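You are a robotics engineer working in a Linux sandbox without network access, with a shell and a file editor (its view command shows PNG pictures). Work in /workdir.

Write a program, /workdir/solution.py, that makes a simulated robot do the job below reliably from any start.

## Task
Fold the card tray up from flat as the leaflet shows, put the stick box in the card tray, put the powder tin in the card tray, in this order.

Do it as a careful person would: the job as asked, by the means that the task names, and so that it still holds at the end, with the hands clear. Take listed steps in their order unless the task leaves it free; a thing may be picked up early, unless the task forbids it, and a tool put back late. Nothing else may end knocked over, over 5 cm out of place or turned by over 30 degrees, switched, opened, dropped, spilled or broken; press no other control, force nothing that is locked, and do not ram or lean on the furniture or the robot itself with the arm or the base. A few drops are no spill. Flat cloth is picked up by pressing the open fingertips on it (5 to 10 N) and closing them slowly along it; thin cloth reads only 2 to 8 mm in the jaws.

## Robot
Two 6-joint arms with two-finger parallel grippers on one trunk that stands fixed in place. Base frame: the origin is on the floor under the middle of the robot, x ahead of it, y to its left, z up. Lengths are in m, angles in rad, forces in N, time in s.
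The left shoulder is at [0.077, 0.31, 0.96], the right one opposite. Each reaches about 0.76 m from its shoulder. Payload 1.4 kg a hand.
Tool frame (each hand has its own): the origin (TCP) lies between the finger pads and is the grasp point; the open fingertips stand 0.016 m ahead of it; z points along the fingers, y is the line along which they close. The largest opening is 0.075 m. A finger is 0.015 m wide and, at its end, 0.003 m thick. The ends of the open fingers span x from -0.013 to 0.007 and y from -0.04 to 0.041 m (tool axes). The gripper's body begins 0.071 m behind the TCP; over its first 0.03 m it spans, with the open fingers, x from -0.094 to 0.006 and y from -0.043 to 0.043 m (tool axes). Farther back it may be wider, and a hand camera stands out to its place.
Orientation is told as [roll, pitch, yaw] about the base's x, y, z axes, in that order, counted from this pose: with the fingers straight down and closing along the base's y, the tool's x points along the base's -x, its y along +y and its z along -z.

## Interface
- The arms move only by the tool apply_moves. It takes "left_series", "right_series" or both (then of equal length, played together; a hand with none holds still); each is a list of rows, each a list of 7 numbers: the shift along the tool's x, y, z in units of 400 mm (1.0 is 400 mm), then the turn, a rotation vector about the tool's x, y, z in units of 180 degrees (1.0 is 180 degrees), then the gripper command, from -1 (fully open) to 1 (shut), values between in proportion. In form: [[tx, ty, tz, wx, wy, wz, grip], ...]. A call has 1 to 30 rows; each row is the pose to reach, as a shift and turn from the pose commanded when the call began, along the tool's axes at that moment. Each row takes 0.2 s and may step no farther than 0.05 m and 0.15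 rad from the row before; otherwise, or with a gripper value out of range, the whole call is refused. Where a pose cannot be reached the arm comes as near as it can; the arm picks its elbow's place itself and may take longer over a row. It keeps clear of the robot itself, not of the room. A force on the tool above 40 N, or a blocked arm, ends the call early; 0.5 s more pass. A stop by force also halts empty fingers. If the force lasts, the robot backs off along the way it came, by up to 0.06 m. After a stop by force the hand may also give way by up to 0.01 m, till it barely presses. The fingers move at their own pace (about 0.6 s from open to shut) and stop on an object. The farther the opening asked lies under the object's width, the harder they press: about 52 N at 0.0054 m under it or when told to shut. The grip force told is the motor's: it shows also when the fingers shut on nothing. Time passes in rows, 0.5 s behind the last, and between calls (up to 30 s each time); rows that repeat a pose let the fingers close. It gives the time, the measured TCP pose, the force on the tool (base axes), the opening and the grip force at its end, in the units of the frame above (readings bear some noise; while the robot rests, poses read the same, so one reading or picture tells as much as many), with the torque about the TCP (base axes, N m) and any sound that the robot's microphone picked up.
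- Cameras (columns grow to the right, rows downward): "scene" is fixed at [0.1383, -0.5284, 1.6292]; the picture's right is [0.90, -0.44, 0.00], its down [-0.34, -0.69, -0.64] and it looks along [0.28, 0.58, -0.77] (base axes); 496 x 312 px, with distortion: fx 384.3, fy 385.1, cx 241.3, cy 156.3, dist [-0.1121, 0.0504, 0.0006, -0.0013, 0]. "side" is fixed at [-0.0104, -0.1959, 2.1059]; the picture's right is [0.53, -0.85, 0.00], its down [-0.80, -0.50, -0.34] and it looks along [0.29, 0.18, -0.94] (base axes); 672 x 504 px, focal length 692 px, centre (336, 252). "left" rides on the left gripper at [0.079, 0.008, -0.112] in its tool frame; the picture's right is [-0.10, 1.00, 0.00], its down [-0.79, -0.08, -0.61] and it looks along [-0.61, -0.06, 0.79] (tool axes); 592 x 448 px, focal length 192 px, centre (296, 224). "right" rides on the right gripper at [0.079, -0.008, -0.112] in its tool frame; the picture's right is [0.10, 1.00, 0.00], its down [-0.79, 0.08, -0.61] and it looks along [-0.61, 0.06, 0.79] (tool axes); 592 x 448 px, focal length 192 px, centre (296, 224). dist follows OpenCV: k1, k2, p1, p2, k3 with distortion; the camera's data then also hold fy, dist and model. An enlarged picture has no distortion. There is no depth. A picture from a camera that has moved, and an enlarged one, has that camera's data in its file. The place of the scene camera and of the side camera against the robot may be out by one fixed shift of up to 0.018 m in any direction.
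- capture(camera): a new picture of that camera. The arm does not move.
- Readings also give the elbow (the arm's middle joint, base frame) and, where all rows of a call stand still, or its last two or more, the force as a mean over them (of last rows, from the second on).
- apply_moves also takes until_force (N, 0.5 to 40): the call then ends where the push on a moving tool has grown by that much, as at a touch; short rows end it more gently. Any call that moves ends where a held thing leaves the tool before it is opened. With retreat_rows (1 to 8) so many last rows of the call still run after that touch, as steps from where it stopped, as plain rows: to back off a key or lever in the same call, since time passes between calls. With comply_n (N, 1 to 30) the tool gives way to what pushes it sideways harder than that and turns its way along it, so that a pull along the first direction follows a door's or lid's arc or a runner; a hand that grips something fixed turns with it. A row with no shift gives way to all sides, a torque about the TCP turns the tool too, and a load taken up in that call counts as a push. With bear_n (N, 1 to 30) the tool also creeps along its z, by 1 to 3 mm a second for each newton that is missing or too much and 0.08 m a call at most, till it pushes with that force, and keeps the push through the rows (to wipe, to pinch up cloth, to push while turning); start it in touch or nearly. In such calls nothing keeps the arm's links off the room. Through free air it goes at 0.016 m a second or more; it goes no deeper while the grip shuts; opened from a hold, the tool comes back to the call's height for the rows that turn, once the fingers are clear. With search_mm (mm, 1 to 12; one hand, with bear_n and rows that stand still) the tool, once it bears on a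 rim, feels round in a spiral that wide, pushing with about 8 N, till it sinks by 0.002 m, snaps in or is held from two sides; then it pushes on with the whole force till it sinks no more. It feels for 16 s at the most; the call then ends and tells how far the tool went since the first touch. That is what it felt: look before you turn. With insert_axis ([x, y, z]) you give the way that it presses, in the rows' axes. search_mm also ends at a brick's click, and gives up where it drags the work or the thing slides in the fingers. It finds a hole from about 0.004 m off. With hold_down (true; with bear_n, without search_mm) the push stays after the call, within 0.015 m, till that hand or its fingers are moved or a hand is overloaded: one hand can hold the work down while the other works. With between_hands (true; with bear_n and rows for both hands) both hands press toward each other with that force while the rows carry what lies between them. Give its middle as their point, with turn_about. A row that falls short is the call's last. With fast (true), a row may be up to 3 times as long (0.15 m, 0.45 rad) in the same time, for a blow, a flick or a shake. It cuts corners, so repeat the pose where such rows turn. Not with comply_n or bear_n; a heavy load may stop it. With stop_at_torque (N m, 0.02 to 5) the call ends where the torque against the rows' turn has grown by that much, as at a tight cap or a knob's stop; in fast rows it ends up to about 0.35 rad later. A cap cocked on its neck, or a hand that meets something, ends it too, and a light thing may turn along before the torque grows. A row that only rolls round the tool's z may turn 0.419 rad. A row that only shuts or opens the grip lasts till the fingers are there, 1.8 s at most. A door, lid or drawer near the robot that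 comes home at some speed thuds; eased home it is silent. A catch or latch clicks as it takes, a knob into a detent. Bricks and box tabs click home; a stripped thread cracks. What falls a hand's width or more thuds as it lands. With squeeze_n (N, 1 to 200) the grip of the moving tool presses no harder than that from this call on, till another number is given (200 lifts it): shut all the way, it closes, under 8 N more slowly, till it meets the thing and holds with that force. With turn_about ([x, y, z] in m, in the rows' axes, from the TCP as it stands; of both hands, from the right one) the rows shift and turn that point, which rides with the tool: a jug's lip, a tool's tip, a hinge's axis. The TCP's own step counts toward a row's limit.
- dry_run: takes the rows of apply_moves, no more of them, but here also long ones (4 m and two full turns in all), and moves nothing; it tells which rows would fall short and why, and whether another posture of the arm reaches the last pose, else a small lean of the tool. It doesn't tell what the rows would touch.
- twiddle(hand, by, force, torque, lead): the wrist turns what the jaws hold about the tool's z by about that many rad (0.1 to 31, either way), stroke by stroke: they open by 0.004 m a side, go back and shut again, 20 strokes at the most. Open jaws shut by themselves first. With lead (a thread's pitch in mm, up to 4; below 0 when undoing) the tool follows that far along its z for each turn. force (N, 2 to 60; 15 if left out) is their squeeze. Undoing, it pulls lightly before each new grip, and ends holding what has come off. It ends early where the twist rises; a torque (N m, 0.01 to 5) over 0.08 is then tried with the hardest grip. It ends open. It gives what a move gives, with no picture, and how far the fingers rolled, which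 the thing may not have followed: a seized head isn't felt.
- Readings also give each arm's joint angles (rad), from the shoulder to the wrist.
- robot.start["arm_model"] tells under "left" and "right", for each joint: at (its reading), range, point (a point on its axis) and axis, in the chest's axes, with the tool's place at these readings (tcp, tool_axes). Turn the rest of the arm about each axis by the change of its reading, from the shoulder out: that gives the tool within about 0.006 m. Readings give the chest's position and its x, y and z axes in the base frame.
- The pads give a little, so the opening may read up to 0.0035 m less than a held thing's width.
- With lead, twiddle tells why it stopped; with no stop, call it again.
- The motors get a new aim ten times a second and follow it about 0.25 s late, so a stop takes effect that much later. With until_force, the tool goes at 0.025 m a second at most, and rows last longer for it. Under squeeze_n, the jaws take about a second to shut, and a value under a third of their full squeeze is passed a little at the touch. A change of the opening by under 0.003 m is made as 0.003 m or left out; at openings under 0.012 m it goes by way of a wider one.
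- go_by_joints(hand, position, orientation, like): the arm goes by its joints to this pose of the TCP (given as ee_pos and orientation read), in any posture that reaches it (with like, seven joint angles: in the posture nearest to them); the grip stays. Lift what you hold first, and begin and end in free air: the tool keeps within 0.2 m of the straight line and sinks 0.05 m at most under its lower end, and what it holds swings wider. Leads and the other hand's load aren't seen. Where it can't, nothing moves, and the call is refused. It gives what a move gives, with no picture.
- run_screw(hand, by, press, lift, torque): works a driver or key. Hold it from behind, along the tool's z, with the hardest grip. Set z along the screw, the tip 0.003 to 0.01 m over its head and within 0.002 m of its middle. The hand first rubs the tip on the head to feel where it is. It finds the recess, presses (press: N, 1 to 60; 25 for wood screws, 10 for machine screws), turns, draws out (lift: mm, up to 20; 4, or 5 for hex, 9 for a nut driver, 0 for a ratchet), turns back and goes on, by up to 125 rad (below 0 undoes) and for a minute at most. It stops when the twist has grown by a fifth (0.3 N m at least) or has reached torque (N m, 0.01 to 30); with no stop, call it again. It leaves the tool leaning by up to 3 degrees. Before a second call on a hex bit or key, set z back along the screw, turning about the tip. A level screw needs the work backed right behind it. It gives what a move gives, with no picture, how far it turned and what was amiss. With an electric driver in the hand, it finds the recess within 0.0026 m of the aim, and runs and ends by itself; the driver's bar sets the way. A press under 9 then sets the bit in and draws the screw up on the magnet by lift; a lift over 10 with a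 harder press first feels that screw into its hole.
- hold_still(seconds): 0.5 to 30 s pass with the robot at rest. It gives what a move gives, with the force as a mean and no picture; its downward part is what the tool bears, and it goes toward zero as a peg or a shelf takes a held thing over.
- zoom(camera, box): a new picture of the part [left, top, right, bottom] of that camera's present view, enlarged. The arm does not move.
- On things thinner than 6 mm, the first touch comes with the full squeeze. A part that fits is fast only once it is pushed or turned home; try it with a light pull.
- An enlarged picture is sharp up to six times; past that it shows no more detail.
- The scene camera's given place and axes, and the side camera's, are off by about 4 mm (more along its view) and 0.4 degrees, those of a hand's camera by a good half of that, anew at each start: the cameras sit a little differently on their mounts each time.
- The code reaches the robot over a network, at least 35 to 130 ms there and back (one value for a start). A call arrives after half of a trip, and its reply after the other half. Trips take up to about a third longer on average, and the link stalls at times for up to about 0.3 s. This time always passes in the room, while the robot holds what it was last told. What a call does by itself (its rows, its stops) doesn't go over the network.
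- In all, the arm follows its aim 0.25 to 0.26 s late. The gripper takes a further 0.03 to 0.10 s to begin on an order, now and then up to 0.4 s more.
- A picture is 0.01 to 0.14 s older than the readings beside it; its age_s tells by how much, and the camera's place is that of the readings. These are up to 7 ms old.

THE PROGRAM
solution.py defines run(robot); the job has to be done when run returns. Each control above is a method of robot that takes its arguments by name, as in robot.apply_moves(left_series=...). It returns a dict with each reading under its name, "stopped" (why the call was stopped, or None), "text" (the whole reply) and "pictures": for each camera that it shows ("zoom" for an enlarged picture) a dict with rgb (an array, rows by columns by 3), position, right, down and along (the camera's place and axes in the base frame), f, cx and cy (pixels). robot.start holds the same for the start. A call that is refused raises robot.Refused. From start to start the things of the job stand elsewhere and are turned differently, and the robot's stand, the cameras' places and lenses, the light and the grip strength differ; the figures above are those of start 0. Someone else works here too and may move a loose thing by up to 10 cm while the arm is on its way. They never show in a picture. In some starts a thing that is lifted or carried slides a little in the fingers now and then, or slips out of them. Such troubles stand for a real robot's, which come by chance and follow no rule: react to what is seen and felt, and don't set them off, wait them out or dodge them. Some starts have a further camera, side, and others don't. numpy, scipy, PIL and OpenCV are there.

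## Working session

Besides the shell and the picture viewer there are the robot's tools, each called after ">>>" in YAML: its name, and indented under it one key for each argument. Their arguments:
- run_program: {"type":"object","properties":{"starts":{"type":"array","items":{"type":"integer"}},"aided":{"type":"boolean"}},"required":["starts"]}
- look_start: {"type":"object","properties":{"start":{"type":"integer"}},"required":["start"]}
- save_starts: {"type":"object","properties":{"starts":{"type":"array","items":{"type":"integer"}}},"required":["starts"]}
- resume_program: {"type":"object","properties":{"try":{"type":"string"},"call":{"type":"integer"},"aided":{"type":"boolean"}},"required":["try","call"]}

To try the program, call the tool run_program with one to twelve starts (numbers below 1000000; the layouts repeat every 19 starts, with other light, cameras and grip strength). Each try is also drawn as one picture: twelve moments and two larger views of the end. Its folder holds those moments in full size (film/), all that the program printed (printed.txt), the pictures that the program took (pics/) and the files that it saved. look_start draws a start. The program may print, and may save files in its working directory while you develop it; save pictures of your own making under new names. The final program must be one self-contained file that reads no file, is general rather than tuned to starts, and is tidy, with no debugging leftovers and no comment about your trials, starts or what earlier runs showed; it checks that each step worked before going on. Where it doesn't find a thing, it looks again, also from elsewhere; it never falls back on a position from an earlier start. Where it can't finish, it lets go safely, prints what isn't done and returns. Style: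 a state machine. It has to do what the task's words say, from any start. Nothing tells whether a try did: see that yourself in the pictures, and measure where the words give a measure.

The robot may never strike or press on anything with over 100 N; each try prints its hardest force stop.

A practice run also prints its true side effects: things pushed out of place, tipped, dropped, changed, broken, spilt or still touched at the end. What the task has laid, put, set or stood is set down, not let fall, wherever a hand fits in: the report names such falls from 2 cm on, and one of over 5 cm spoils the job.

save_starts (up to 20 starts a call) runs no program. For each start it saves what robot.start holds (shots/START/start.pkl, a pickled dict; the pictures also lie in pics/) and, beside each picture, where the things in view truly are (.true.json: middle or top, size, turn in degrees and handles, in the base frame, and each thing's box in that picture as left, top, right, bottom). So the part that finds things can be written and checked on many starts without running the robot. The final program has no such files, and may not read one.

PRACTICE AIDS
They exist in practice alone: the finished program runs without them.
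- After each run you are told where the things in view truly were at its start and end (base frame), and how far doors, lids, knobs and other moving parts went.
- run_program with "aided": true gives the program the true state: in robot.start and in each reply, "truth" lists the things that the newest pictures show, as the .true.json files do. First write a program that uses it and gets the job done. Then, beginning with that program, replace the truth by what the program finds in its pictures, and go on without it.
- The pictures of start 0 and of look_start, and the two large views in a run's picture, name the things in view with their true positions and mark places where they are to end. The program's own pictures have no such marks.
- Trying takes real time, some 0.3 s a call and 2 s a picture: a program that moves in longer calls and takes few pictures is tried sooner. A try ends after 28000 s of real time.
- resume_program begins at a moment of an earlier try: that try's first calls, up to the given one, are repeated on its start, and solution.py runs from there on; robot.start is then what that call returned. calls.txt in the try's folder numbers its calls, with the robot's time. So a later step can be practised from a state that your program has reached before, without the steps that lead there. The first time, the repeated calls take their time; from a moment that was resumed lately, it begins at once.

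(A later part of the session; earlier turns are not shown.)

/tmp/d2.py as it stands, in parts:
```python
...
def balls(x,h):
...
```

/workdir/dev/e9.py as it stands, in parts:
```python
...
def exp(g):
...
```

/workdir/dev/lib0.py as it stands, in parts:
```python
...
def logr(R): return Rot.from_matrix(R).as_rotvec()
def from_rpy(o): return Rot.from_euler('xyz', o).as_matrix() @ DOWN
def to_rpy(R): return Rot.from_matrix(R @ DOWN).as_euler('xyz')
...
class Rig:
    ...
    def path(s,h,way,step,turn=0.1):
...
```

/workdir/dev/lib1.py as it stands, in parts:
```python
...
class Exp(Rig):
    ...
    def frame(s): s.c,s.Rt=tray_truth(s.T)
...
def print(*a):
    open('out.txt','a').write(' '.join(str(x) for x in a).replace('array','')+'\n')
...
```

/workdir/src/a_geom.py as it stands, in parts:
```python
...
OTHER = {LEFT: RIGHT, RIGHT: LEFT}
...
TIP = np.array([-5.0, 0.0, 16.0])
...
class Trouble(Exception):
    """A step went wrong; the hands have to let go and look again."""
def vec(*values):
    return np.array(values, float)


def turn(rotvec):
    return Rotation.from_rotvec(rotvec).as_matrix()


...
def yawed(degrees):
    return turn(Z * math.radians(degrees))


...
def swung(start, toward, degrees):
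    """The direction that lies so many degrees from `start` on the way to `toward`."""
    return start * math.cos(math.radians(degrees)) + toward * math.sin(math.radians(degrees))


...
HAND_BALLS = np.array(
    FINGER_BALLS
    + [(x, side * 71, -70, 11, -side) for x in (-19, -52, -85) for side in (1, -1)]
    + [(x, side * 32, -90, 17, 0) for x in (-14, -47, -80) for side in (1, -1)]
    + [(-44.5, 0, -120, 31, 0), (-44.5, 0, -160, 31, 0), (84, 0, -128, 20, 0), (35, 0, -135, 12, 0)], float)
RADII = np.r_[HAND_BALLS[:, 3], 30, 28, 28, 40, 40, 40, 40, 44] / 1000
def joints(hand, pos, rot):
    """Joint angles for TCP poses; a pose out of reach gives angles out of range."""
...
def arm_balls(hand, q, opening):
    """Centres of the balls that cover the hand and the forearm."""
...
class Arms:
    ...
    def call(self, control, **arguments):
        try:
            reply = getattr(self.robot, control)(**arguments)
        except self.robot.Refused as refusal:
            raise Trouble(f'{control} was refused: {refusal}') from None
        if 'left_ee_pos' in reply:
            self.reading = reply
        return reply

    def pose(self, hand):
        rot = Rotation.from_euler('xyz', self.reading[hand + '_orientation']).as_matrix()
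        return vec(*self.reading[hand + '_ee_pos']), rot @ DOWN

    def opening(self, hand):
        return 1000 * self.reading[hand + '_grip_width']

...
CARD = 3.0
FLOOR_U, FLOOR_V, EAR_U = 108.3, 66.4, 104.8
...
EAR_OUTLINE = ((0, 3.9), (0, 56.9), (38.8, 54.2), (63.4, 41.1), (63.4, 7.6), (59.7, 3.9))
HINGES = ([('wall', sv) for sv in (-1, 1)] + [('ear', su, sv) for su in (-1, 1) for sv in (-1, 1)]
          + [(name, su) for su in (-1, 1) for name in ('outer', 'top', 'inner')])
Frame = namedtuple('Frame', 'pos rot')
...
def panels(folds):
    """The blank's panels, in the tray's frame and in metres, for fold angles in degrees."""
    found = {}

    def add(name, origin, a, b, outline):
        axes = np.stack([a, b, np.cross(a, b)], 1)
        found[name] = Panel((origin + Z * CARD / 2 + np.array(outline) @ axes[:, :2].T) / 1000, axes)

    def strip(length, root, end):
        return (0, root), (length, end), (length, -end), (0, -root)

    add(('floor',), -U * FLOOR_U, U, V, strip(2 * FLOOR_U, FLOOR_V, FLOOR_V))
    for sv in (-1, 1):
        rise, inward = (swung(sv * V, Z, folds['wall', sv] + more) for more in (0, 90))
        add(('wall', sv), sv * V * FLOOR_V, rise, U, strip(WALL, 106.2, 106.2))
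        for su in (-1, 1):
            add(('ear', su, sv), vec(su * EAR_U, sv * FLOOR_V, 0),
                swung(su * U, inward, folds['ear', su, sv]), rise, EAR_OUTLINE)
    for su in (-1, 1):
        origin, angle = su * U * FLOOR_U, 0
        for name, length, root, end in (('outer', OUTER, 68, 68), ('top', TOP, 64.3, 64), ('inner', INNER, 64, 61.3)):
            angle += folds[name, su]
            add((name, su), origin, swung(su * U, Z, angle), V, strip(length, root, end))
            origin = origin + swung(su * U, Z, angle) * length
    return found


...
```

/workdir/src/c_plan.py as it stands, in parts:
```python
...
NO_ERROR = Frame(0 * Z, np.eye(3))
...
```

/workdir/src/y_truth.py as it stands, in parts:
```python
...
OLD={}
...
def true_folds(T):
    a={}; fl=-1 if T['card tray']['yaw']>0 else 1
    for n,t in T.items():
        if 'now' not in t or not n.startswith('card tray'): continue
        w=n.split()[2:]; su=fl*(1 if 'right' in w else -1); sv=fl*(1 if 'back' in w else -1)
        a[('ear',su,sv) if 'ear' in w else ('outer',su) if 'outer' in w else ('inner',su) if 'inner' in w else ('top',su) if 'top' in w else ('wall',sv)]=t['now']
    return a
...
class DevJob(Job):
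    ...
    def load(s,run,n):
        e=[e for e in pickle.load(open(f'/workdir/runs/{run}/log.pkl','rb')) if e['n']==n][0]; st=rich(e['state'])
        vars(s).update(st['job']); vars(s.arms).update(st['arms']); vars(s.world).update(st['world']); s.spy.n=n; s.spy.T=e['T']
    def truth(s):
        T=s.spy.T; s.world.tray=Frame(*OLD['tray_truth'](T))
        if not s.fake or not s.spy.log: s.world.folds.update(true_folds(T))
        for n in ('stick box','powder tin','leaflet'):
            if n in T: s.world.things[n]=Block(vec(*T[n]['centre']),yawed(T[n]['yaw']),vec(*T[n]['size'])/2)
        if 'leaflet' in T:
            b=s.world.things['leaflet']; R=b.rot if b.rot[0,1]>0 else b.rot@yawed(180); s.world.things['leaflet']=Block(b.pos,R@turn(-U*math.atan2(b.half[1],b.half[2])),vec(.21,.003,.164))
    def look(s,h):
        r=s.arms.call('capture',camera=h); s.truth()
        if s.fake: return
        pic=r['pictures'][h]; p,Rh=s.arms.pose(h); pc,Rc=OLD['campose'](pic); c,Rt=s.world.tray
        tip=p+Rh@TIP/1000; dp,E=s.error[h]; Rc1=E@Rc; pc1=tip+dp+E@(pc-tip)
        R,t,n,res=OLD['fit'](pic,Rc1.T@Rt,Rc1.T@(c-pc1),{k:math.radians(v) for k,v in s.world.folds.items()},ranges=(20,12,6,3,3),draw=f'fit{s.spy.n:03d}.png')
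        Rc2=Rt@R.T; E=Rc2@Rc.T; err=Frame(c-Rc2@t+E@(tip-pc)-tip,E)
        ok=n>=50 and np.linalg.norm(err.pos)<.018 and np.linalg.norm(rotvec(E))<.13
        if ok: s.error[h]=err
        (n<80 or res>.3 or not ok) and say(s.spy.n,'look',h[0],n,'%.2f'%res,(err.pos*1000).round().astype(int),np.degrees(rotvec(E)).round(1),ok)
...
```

View /tmp/m.png

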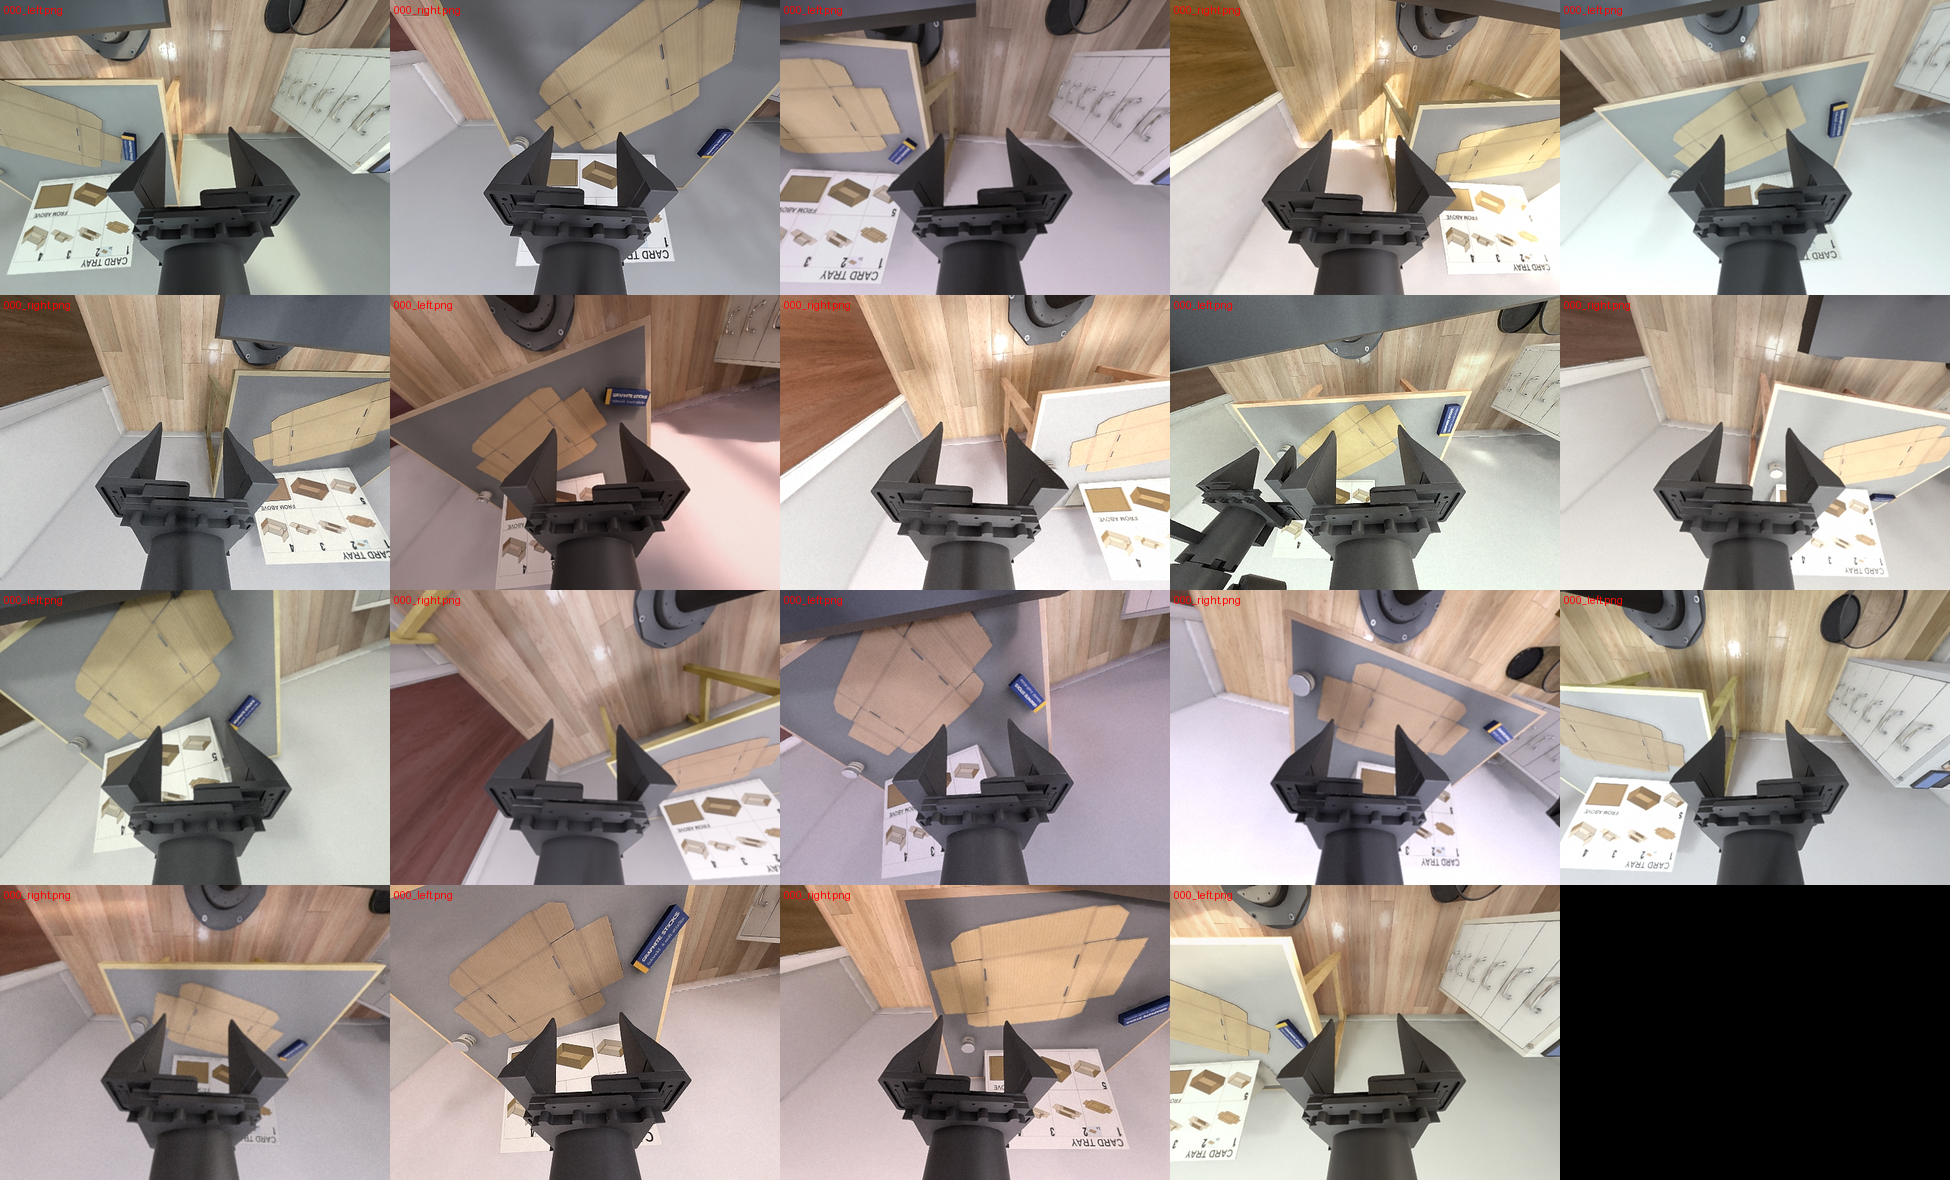

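```bash
cd /workdir && cat > src/d_sight.py <<'E'
# ---------------------------------------------------------------------------------- seeing the tray

# Short pieces of the tray's edges. Each is a band between two `rims`, which are one line at a crease.
Edges = namedtuple('Edges', 'rims along outward panel')
PIECE = 0.009
NAMES = list(panels(dict.fromkeys(HINGES, 0)))


def tray_edges(folds):
    rows = []
    for index, (name, (corners, axes)) in enumerate(panels(folds).items()):
        def add(start, end, across, outward, tabs=False):
            count = round(math.dist(start, end) / PIECE)
            middles = start + np.outer((np.arange(count) + 0.5) / count, end - start)
            middles += tabs * 0.0032 * np.outer(abs(abs(middles[:, 1]) - 0.035) < 0.013, outward)
            rows.append(np.hstack([middles + across, middles - across,
                                   np.tile([*(end - start) / count, *outward, index], (count, 1))]))

        ahead, normal = axes[:, 0], axes[:, 2]
        for side in {'wall': (1,), 'ear': (1, 2, 3, 4, 5), 'outer': (0, 2), 'inner': (0, 1, 2)}.get(name[0], ()):
            start, end = corners[side], corners[(side + 1) % len(corners)]
            step = (end - start) @ axes / math.dist(start, end)
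            add(start, end, normal * CARD / 2000, axes[:, 1] * step[0] - ahead * step[1], (name[0], side) == ('inner', 1))
        if name in folds:
            half = min(folds[name], 120) / 2
            for depth in (1 / math.cos(math.radians(half)), -1):
                shift = swung(normal, ahead, half) * depth * CARD / 2000
                add(corners[0] + shift, corners[1 if name[0] == 'ear' else 3] + shift, 0 * Z, 0 * Z)
        else:
            for su, sv in itertools.product((-1, 1), repeat=2):
                add(vec(su * 0.1023, sv * 0.0213, 0.003), vec(su * 0.1023, sv * 0.0492, 0.003), 0.0023 * U, Z)
    rows = np.vstack(rows)
    return Edges(rows[:, :6].reshape(-1, 2, 3), rows[:, 6:9], rows[:, 9:12], rows[:, 12].astype(int))


def behind_card(points, eye, folds, reach=1.0):
    """Which rays from the eye meet a panel before `reach` times the way to the points."""
    hidden, rays = np.zeros(len(points), bool), points - eye
    for corners, axes in panels(folds).values():
        share = (corners[0] - eye) @ axes[:, 2] / (rays @ axes[:, 2] + 1e-12)
        hits, outline = (eye + rays * share[:, None]) @ axes[:, :2], corners @ axes[:, :2]
        outward = (np.roll(outline, -1, 0) - outline) @ [[0, 1], [-1, 0]]
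        hidden |= (share > 0) & (share < reach) & (hits @ outward.T < (outline * outward).sum(1)).all(1)
    return hidden


def unit(vectors):
    return vectors / (np.linalg.norm(vectors, axis=-1, keepdims=True) + 1e-12)


class View:
    """A picture from a hand's camera, as brightness and warmth of colour, both in logarithms."""

    def __init__(self, picture, tip, balls):
        self.rgb, self.tip, self.balls = picture['rgb'], tip, balls
        self.focal, self.centre = picture['f'], vec(picture['cx'], picture['cy']) - 0.5
        axes = np.stack([picture[axis] for axis in ('right', 'down', 'along')], 1)
        self.read = Frame(vec(*picture['position']), Rotation.from_matrix(axes).as_matrix())
        red, green, blue = cv2.split(cv2.GaussianBlur(self.rgb.astype(np.float32), (0, 0), 0.6) + 12)
        self.tones = cv2.merge([np.log((red + green + blue) / 3 + 40), np.log((0.7 * red + 0.3 * green) / blue)])

    def camera(self, error, tray=NO_ERROR):
        """Where the camera truly is, in the tray's frame."""
        pos = self.tip + error.pos + error.rot @ (self.read.pos - self.tip)
        return Frame((pos - tray.pos) @ tray.rot, tray.rot.T @ error.rot @ self.read.rot)

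    def pixels(self, camera, points):
        local = (points - camera.pos) @ camera.rot
        return local[..., :2] / np.maximum(local[..., 2:], 1e-4) * self.focal + self.centre

    def sample(self, pixels, image=None):
        image = self.tones if image is None else image
        grid = np.clip(pixels, -1e4, 1e4).astype(np.float32).reshape(len(pixels), -1, 2)
        found = cv2.remap(image, grid, None, cv2.INTER_LINEAR, borderMode=cv2.BORDER_REPLICATE)
        return found.reshape(pixels.shape[:-1] + image.shape[2:])

    def shows(self, camera, points):
        """Which points lie in the picture and not behind an arm."""
        rays = (points - camera.pos) @ camera.rot
        centres = (self.balls[:, :3] - self.read.pos) @ self.read.rot
        along = np.clip(unit(rays) @ centres.T, 0, np.linalg.norm(rays, axis=-1, keepdims=True))
        apart = (centres ** 2).sum(1) + along * (along - 2 * unit(rays) @ centres.T)
        return ((abs(self.pixels(camera, points) - self.centre) < self.centre - 4).all(-1)
                & (apart > self.balls[:, 3] ** 2).all(-1))

    def visible(self, camera, folds):
        """The pieces of edge in sight: their numbers, the rims that show, their sideways and which are outline."""
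        edges = tray_edges(folds)
        rays = edges.rims.mean(1) - camera.pos
        nearer = np.linalg.norm(edges.rims - camera.pos, axis=2).argmin(1)
        rims = np.stack([nearer, np.where((edges.outward * rays).sum(1) < 0, 1 - nearer, nearer)], 1)
        ends = np.take_along_axis(edges.rims, rims[..., None], 1)
        points = ends.mean(1) - 0.001 * unit(rays)
        bent = np.array([abs(folds.get(name, 0)) > 25 for name in NAMES])[edges.panel]
        seen = np.flatnonzero((edges.outward.any(1) | bent) & self.shows(camera, points)
                              & ~behind_card(points, camera.pos, folds))
        aside = unit(np.cross(edges.along, rays))[seen]
        left, right = (behind_card(points[seen] + way * aside, camera.pos, folds, 9) for way in (-0.005, 0.005))
        return seen, rims[seen], ends[seen], edges.along[seen], aside * np.where(right, -1, 1)[:, None], left != right

    def responses(self, camera, folds, reach):
        """For each piece in sight, how much the picture looks like it at offsets of up to `reach` pixels."""
        seen, rims, ends, along, aside, outline = self.visible(camera, folds)
        if len(seen) < 10:
            raise Trouble('too little of the tray is in sight')
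        middle = ends.mean(1)
        line = self.pixels(camera, middle[:, None] + along[:, None] * np.linspace(-0.4, 0.4, 5)[:, None])
        normal = unit((aside @ camera.rot)[:, :2])
        half = np.minimum(abs(((self.pixels(camera, ends[:, 0]) - line[:, 2]) * normal).sum(1)), 5)
        offsets = np.arange(-reach - 9, reach + 9.1, 0.5)
        profile = self.sample(line[:, :, None] + offsets[:, None] * normal[:, None, None]).mean(1)

        def at(shift):
            grid = np.stack(np.broadcast_arrays(np.arange(18, len(offsets) - 18) + 2 * shift[:, None],
                                                np.arange(len(seen))[:, None]), -1)
            return self.sample(grid, profile)

        steps = [np.linalg.norm((at(side * half + 0.8) - at(side * half - 0.8)) * (1, 1.5), axis=2) for side in (-1, 1)]
        strength = sum(step / (step + 0.12) for step in steps) / 2
        cooler = (at(-half - 2.5) - at(half + 2.5))[..., 1]
        strength *= np.where(outline[:, None], np.clip(0.4 + cooler / 0.25, 0.1, 1), np.clip(1.6 - abs(cooler) / 0.25, 0.3, 1))
        return Match(seen, rims, line[:, 2], normal, offsets[18:-18], strength)


Match = namedtuple('Match', 'seen rims pixels normal offsets strength')


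class Fit:
    """Fits the hand's error, the tray's place and its folds to a view, each within its own spread."""

    def __init__(self, view, error, tray, folds, spread):
        self.view, self.error, self.tray, self.folds, self.spread = view, error, tray, folds, spread
        self.change = np.zeros(len(spread))

    def state(self, more=0):
        change = self.change + more
        return (Frame(self.error.pos + change[:3] / 1000, turn(np.radians(change[3:6])) @ self.error.rot),
                Frame(self.tray.pos + change[6:9] / 1000, yawed(change[9]) @ self.tray.rot),
                {hinge: self.folds[hinge] + step for hinge, step in zip(HINGES, change[10:])})

    def match(self, reach, more=0):
        error, tray, folds = self.state(more)
        return self.view.responses(self.view.camera(error, tray), folds, reach)

    def score(self, more=0, reach=2):
        return (self.match(reach, more).strength.max(1) - 0.3).sum()

    def slopes(self, match):
        """Pixels that each piece moves sideways for a unit of each unknown."""
        columns, rims = [], tray_edges(self.state()[2]).rims
        for index, nudge in enumerate(np.eye(len(self.change)) / 100):
            error, tray, folds = self.state(nudge)
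            moved = tray_edges(folds).rims if index >= 10 else rims
            pixels = self.view.pixels(self.view.camera(error, tray), moved[match.seen[:, None], match.rims].mean(1))
            columns.append(100 * ((pixels - match.pixels) * match.normal).sum(1))
        return np.stack(columns, 1)

    def refine(self, reaches=(24, 12, 5)):
        for reach in reaches:
            match = self.match(reach)
            slopes, step = self.slopes(match), 0 * self.change
            appeal = match.strength ** 4 * (match.strength >= cv2.dilate(match.strength, np.ones((1, 5))) - 0.03)
            for blur in np.geomspace(reach / 2, max(reach / 8, 0.8), 12):
                weights = appeal * np.exp(-((match.offsets - (slopes @ step)[:, None]) / blur) ** 2 / 2)
                weights /= (weights.sum(1, keepdims=True) + 0.04) * (2 + blur ** 2)
                self.information = slopes.T @ (slopes * weights.sum(1)[:, None]) + np.diag(self.spread ** -2)
                step = np.linalg.solve(self.information, slopes.T @ (weights @ match.offsets) - self.change / self.spread ** 2)
            self.change = self.change + step
        match = self.match(1)
        self.found = match.strength.max(1) > 0.33
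        self.panel = tray_edges(self.folds).panel[match.seen]
        return self


E
python3 - <<'E'
s=open('/workdir/src/a_geom.py').read()
s=s.replace('''    def add(name, origin, a, b, outline):
        axes = np.stack([a, b, np.cross(a, b)], 1)
''','''    def add(name, origin, flat, up, angle, hinge, outline):
        axes = np.array([swung(flat, up, angle), hinge, swung(flat, up, angle + 90)]).T
''').replace("add(('floor',), -U * FLOOR_U, U, V, strip","add(('floor',), -U * FLOOR_U, U, Z, 0, V, strip").replace("sv * V * FLOOR_V, rise, U, strip","sv * V * FLOOR_V, sv * V, Z, folds['wall', sv], U, strip").replace('''            add(('ear', su, sv), vec(su * EAR_U, sv * FLOOR_V, 0),
                swung(su * U, inward, folds['ear', su, sv]), rise, EAR_OUTLINE)''','''            root = vec(su * EAR_U, sv * FLOOR_V, 0)
            add(('ear', su, sv), root, su * U, inward, folds['ear', su, sv], rise, EAR_OUTLINE)''').replace("origin, swung(su * U, Z, angle), V, strip(length","origin, su * U, Z, angle, V, strip(length")
open('/workdir/src/a_geom.py','w').write(s)
E
cat > tools/vis.py <<'E'
# offline helpers for vision tests
import glob,sys,pickle,time,os,json
exec(''.join(open(f).read() for f in sorted(glob.glob('/workdir/src/[a-y]_*.py'))))
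def mkview(r,h,pic=None):
    pose=lambda h:(vec(*r[h+'_ee_pos']),OLD['from_rpy'](r[h+'_orientation']))
    B={k:np.c_[arm_balls(k,joints(k,*pose(k)),1000*r[k+'_grip_width']),RADII] for k in HANDS}
    B[OTHER[h]][:,3]+=.004
    p,R=pose(h); return View(pic or r['pictures'][h],p+R@TIP/1000,np.vstack([B[h][:len(HAND_BALLS)-2],B[OTHER[h]]]))
def samples(runs):
    for run in runs:
        try: L=pickle.load(open(run+'/log.pkl','rb'))
        except Exception: continue
        last=None
        for e in L:
            r=e['r']
            if 'left_ee_pos' in r: last=r
            for h in HANDS:
                if h in r.get('pictures',{}) and last and 'T' in e:
                    yield f"{os.path.basename(run)[:3]}@{e['n']}{h[0]}",h,last,mkview(last,h,r['pictures'][h]),Frame(*OLD['tray_truth'](e['T'])),dict.fromkeys(HINGES,0.)|true_folds(e['T']),e['T']
def draw(fit,name='',k=2):
    o=cv2.resize(fit.view.rgb[...,::-1],None,fx=k,fy=k,interpolation=cv2.INTER_CUBIC); m=fit.match(1)
    for p,n,s in zip(m.pixels,m.normal,m.strength.max(1)):
        c=(p+.5)*k-.5; t=vec(-n[1],n[0])*2*k; cv2.line(o,tuple(((c-t)*8).astype(int)),tuple(((c+t)*8).astype(int)),(0,255,0) if s>.33 else (0,0,255),1,cv2.LINE_AA,3)
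    cv2.putText(o,name,(5,25),0,.8,(255,0,0),2); return o
def sheet(ims,cols,out='/tmp/m.png',w=None):
    if w: ims=[cv2.resize(i,(w,int(i.shape[0]*w/i.shape[1])),interpolation=cv2.INTER_AREA) for i in ims]
    ims=ims+[0*ims[0]]*(-len(ims)%cols); cv2.imwrite(out,np.vstack([np.hstack(ims[i:i+cols]) for i in range(0,len(ims),cols)]))
E
cat > /tmp/t1.py <<'E'
exec(open('/workdir/tools/vis.py').read())
S=list(samples(sorted(glob.glob('/workdir/runs/0[345]*_start16')))); print(len(S))
ims=[];t=time.time()
for name,h,r,v,tray,folds,T in S[::7]:
    f=Fit(v,NO_ERROR,tray,folds,vec(*[6]*3,*[3]*3,.01,.01,.01,.01,*[3]*12)).refine()
    print(name,f.change[:3].round().astype(int),f.change[3:6].round(1),f.change[10:].round().astype(int),len(f.found),'%.2f'%f.found.mean())
    ims.append(draw(f,name)[:640])
print((time.time()-t)/len(ims))
sheet(ims[3::len(ims)//4][:4],2,w=1000)
E
python3 /tmp/t1.py
```

```text
185
030@4r [ 0 -6  4] [ 1.   0.7 -0.4] [ 0  0  0 -1  0  0  0  0  0  0  0  0] 138 0.91
031@9l [-2 -2  3] [-0.2 -1.6 -0.2] [-1  0  1  1  0 -1 -1  1  0  0  0  0] 138 0.97
032@15l [ 0 -3  0] [-0.9 -1.4  0.1] [0 0 0 0 0 0 0 0 0 0 0 0] 154 0.95
032@49l [ 0 -4 -1] [-0.7 -1.1  0. ] [0 0 0 0 0 0 0 0 0 0 0 0] 152 0.99
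032@80r [-4 -7  3] [1.6 0.3 0.5] [ 0  0  0  0  1  0  0  0  0 -1  1  0] 104 1.00
033@9l [-1 -3  1] [-0.6 -1.6 -0.4] [-1  1  0  1  0  0  0  0  0  0  0  0] 138 0.71
036@34r [-4 -7  3] [0.8 0.8 0.6] [0 0 0 0 0 0 0 0 0 0 0 0] 132 0.90
037@64l [-3 -2  0] [-1.  -0.9 -0.2] [ 0 -1  1  0  0 -1  0 -1  0  0  0  0] 157 0.73
037@103r [ 0 -5  2] [ 1.4  1.2 -0.9] [0 0 0 0 0 0 0 0 0 0 0 0] 239 0.89
040@131l [-2 -3  1] [-1.5 -0.7 -0.1] [  0  -1   0  -1   0   0   0   0   0 -11  -6  -5] 193 0.83
040@163r [-2 -9  1] [6.8 0.6 0. ] [ 0 -2  0  0 -3 -1  0  0  0 -5 -1  0] 105 0.79
042@215r [-4 -4  3] [ 2.3  0.2 -0.8] [ 0  0  0  0  0 -1  0  0  0  0  0  0] 193 0.86
043@77l [-2 -2  2] [-0.5 -1.5 -0.1] [ 0  0 -1  0  0  0  0  0  0  0  0  0] 171 0.85
045@115l [ 2 -4  0] [-0.8 -1.3 -0.4] [-1 -1  0  0  1 -1  0  0  0  0  0  0] 253 0.94
045@145r [-1 -3  5] [ 2.1  0.1 -0.6] [-2  0  1  0 -2  0  0  0  0  0  0  0] 196 0.96
045@185r [-1 -1  4] [ 2.7 -0.4 -0.4] [-2  0  0  0 -2  0  0  0  0  0  0  0] 105 0.96
046@152l [ 4 -2  0] [-0.5 -0.9  0.2] [ 1 -1  0 -1  0 -1  0  0  0  1  0  0] 203 0.96
046@191r [-1 -3  5] [ 2.2 -0.3 -0.5] [-2  0  0  0  0  0  0  0  0  0  0  0] 180 0.97
047@141l [-1  1  3] [-0.5 -1.2  0.3] [ 0  0 -1  0  0  0  0  0  0 -1 -1 -1] 128 0.80
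047@194l [ 3 -2  0] [-0.6 -1.1  0.1] [ 1 -1 -1  1 -1  1  0  0  0  0  0  0] 234 0.98
049@220r [-2 13  0] [ 1.3 -0.9 -1.7] [ 3  2  0 -2  2  4  0  0  0  2  5  5] 229 0.83
050@242r [-3 -2  4] [ 2.6  0.4 -0.9] [ 1 -1  0  0 -2 -1  0  0  0  1 -1 -1] 155 0.88
053@261l [ 9 -2  5] [-0.5  1.7  0.6] [ 7  2  3  0  0  0 -3 -2 -2  0 -2 -2] 145 0.88
055@196r [-1 -3  3] [ 2.3  0.7 -1.4] [ 3 -1 -2  1  0 -1  0  0  0 -1 -1  0] 216 0.86
055@238l [ 2 -4  2] [-1.1 -1.2  0.1] [ 0  0 -1  1 -1  0  0  0  0 -1  0  0] 169 0.87
056@230r [-2 -2  5] [ 2.3 -0.  -0.8] [ 0  0 -1 -1 -1 -1  0  0  0  0  0  0] 228 0.76
058@254r [-2 -1  2] [ 2.1  0.1 -0.9] [ 0  0  0 -1  0  0  0  0  0  0  2  2] 251 0.95
0.13431994120279947
```

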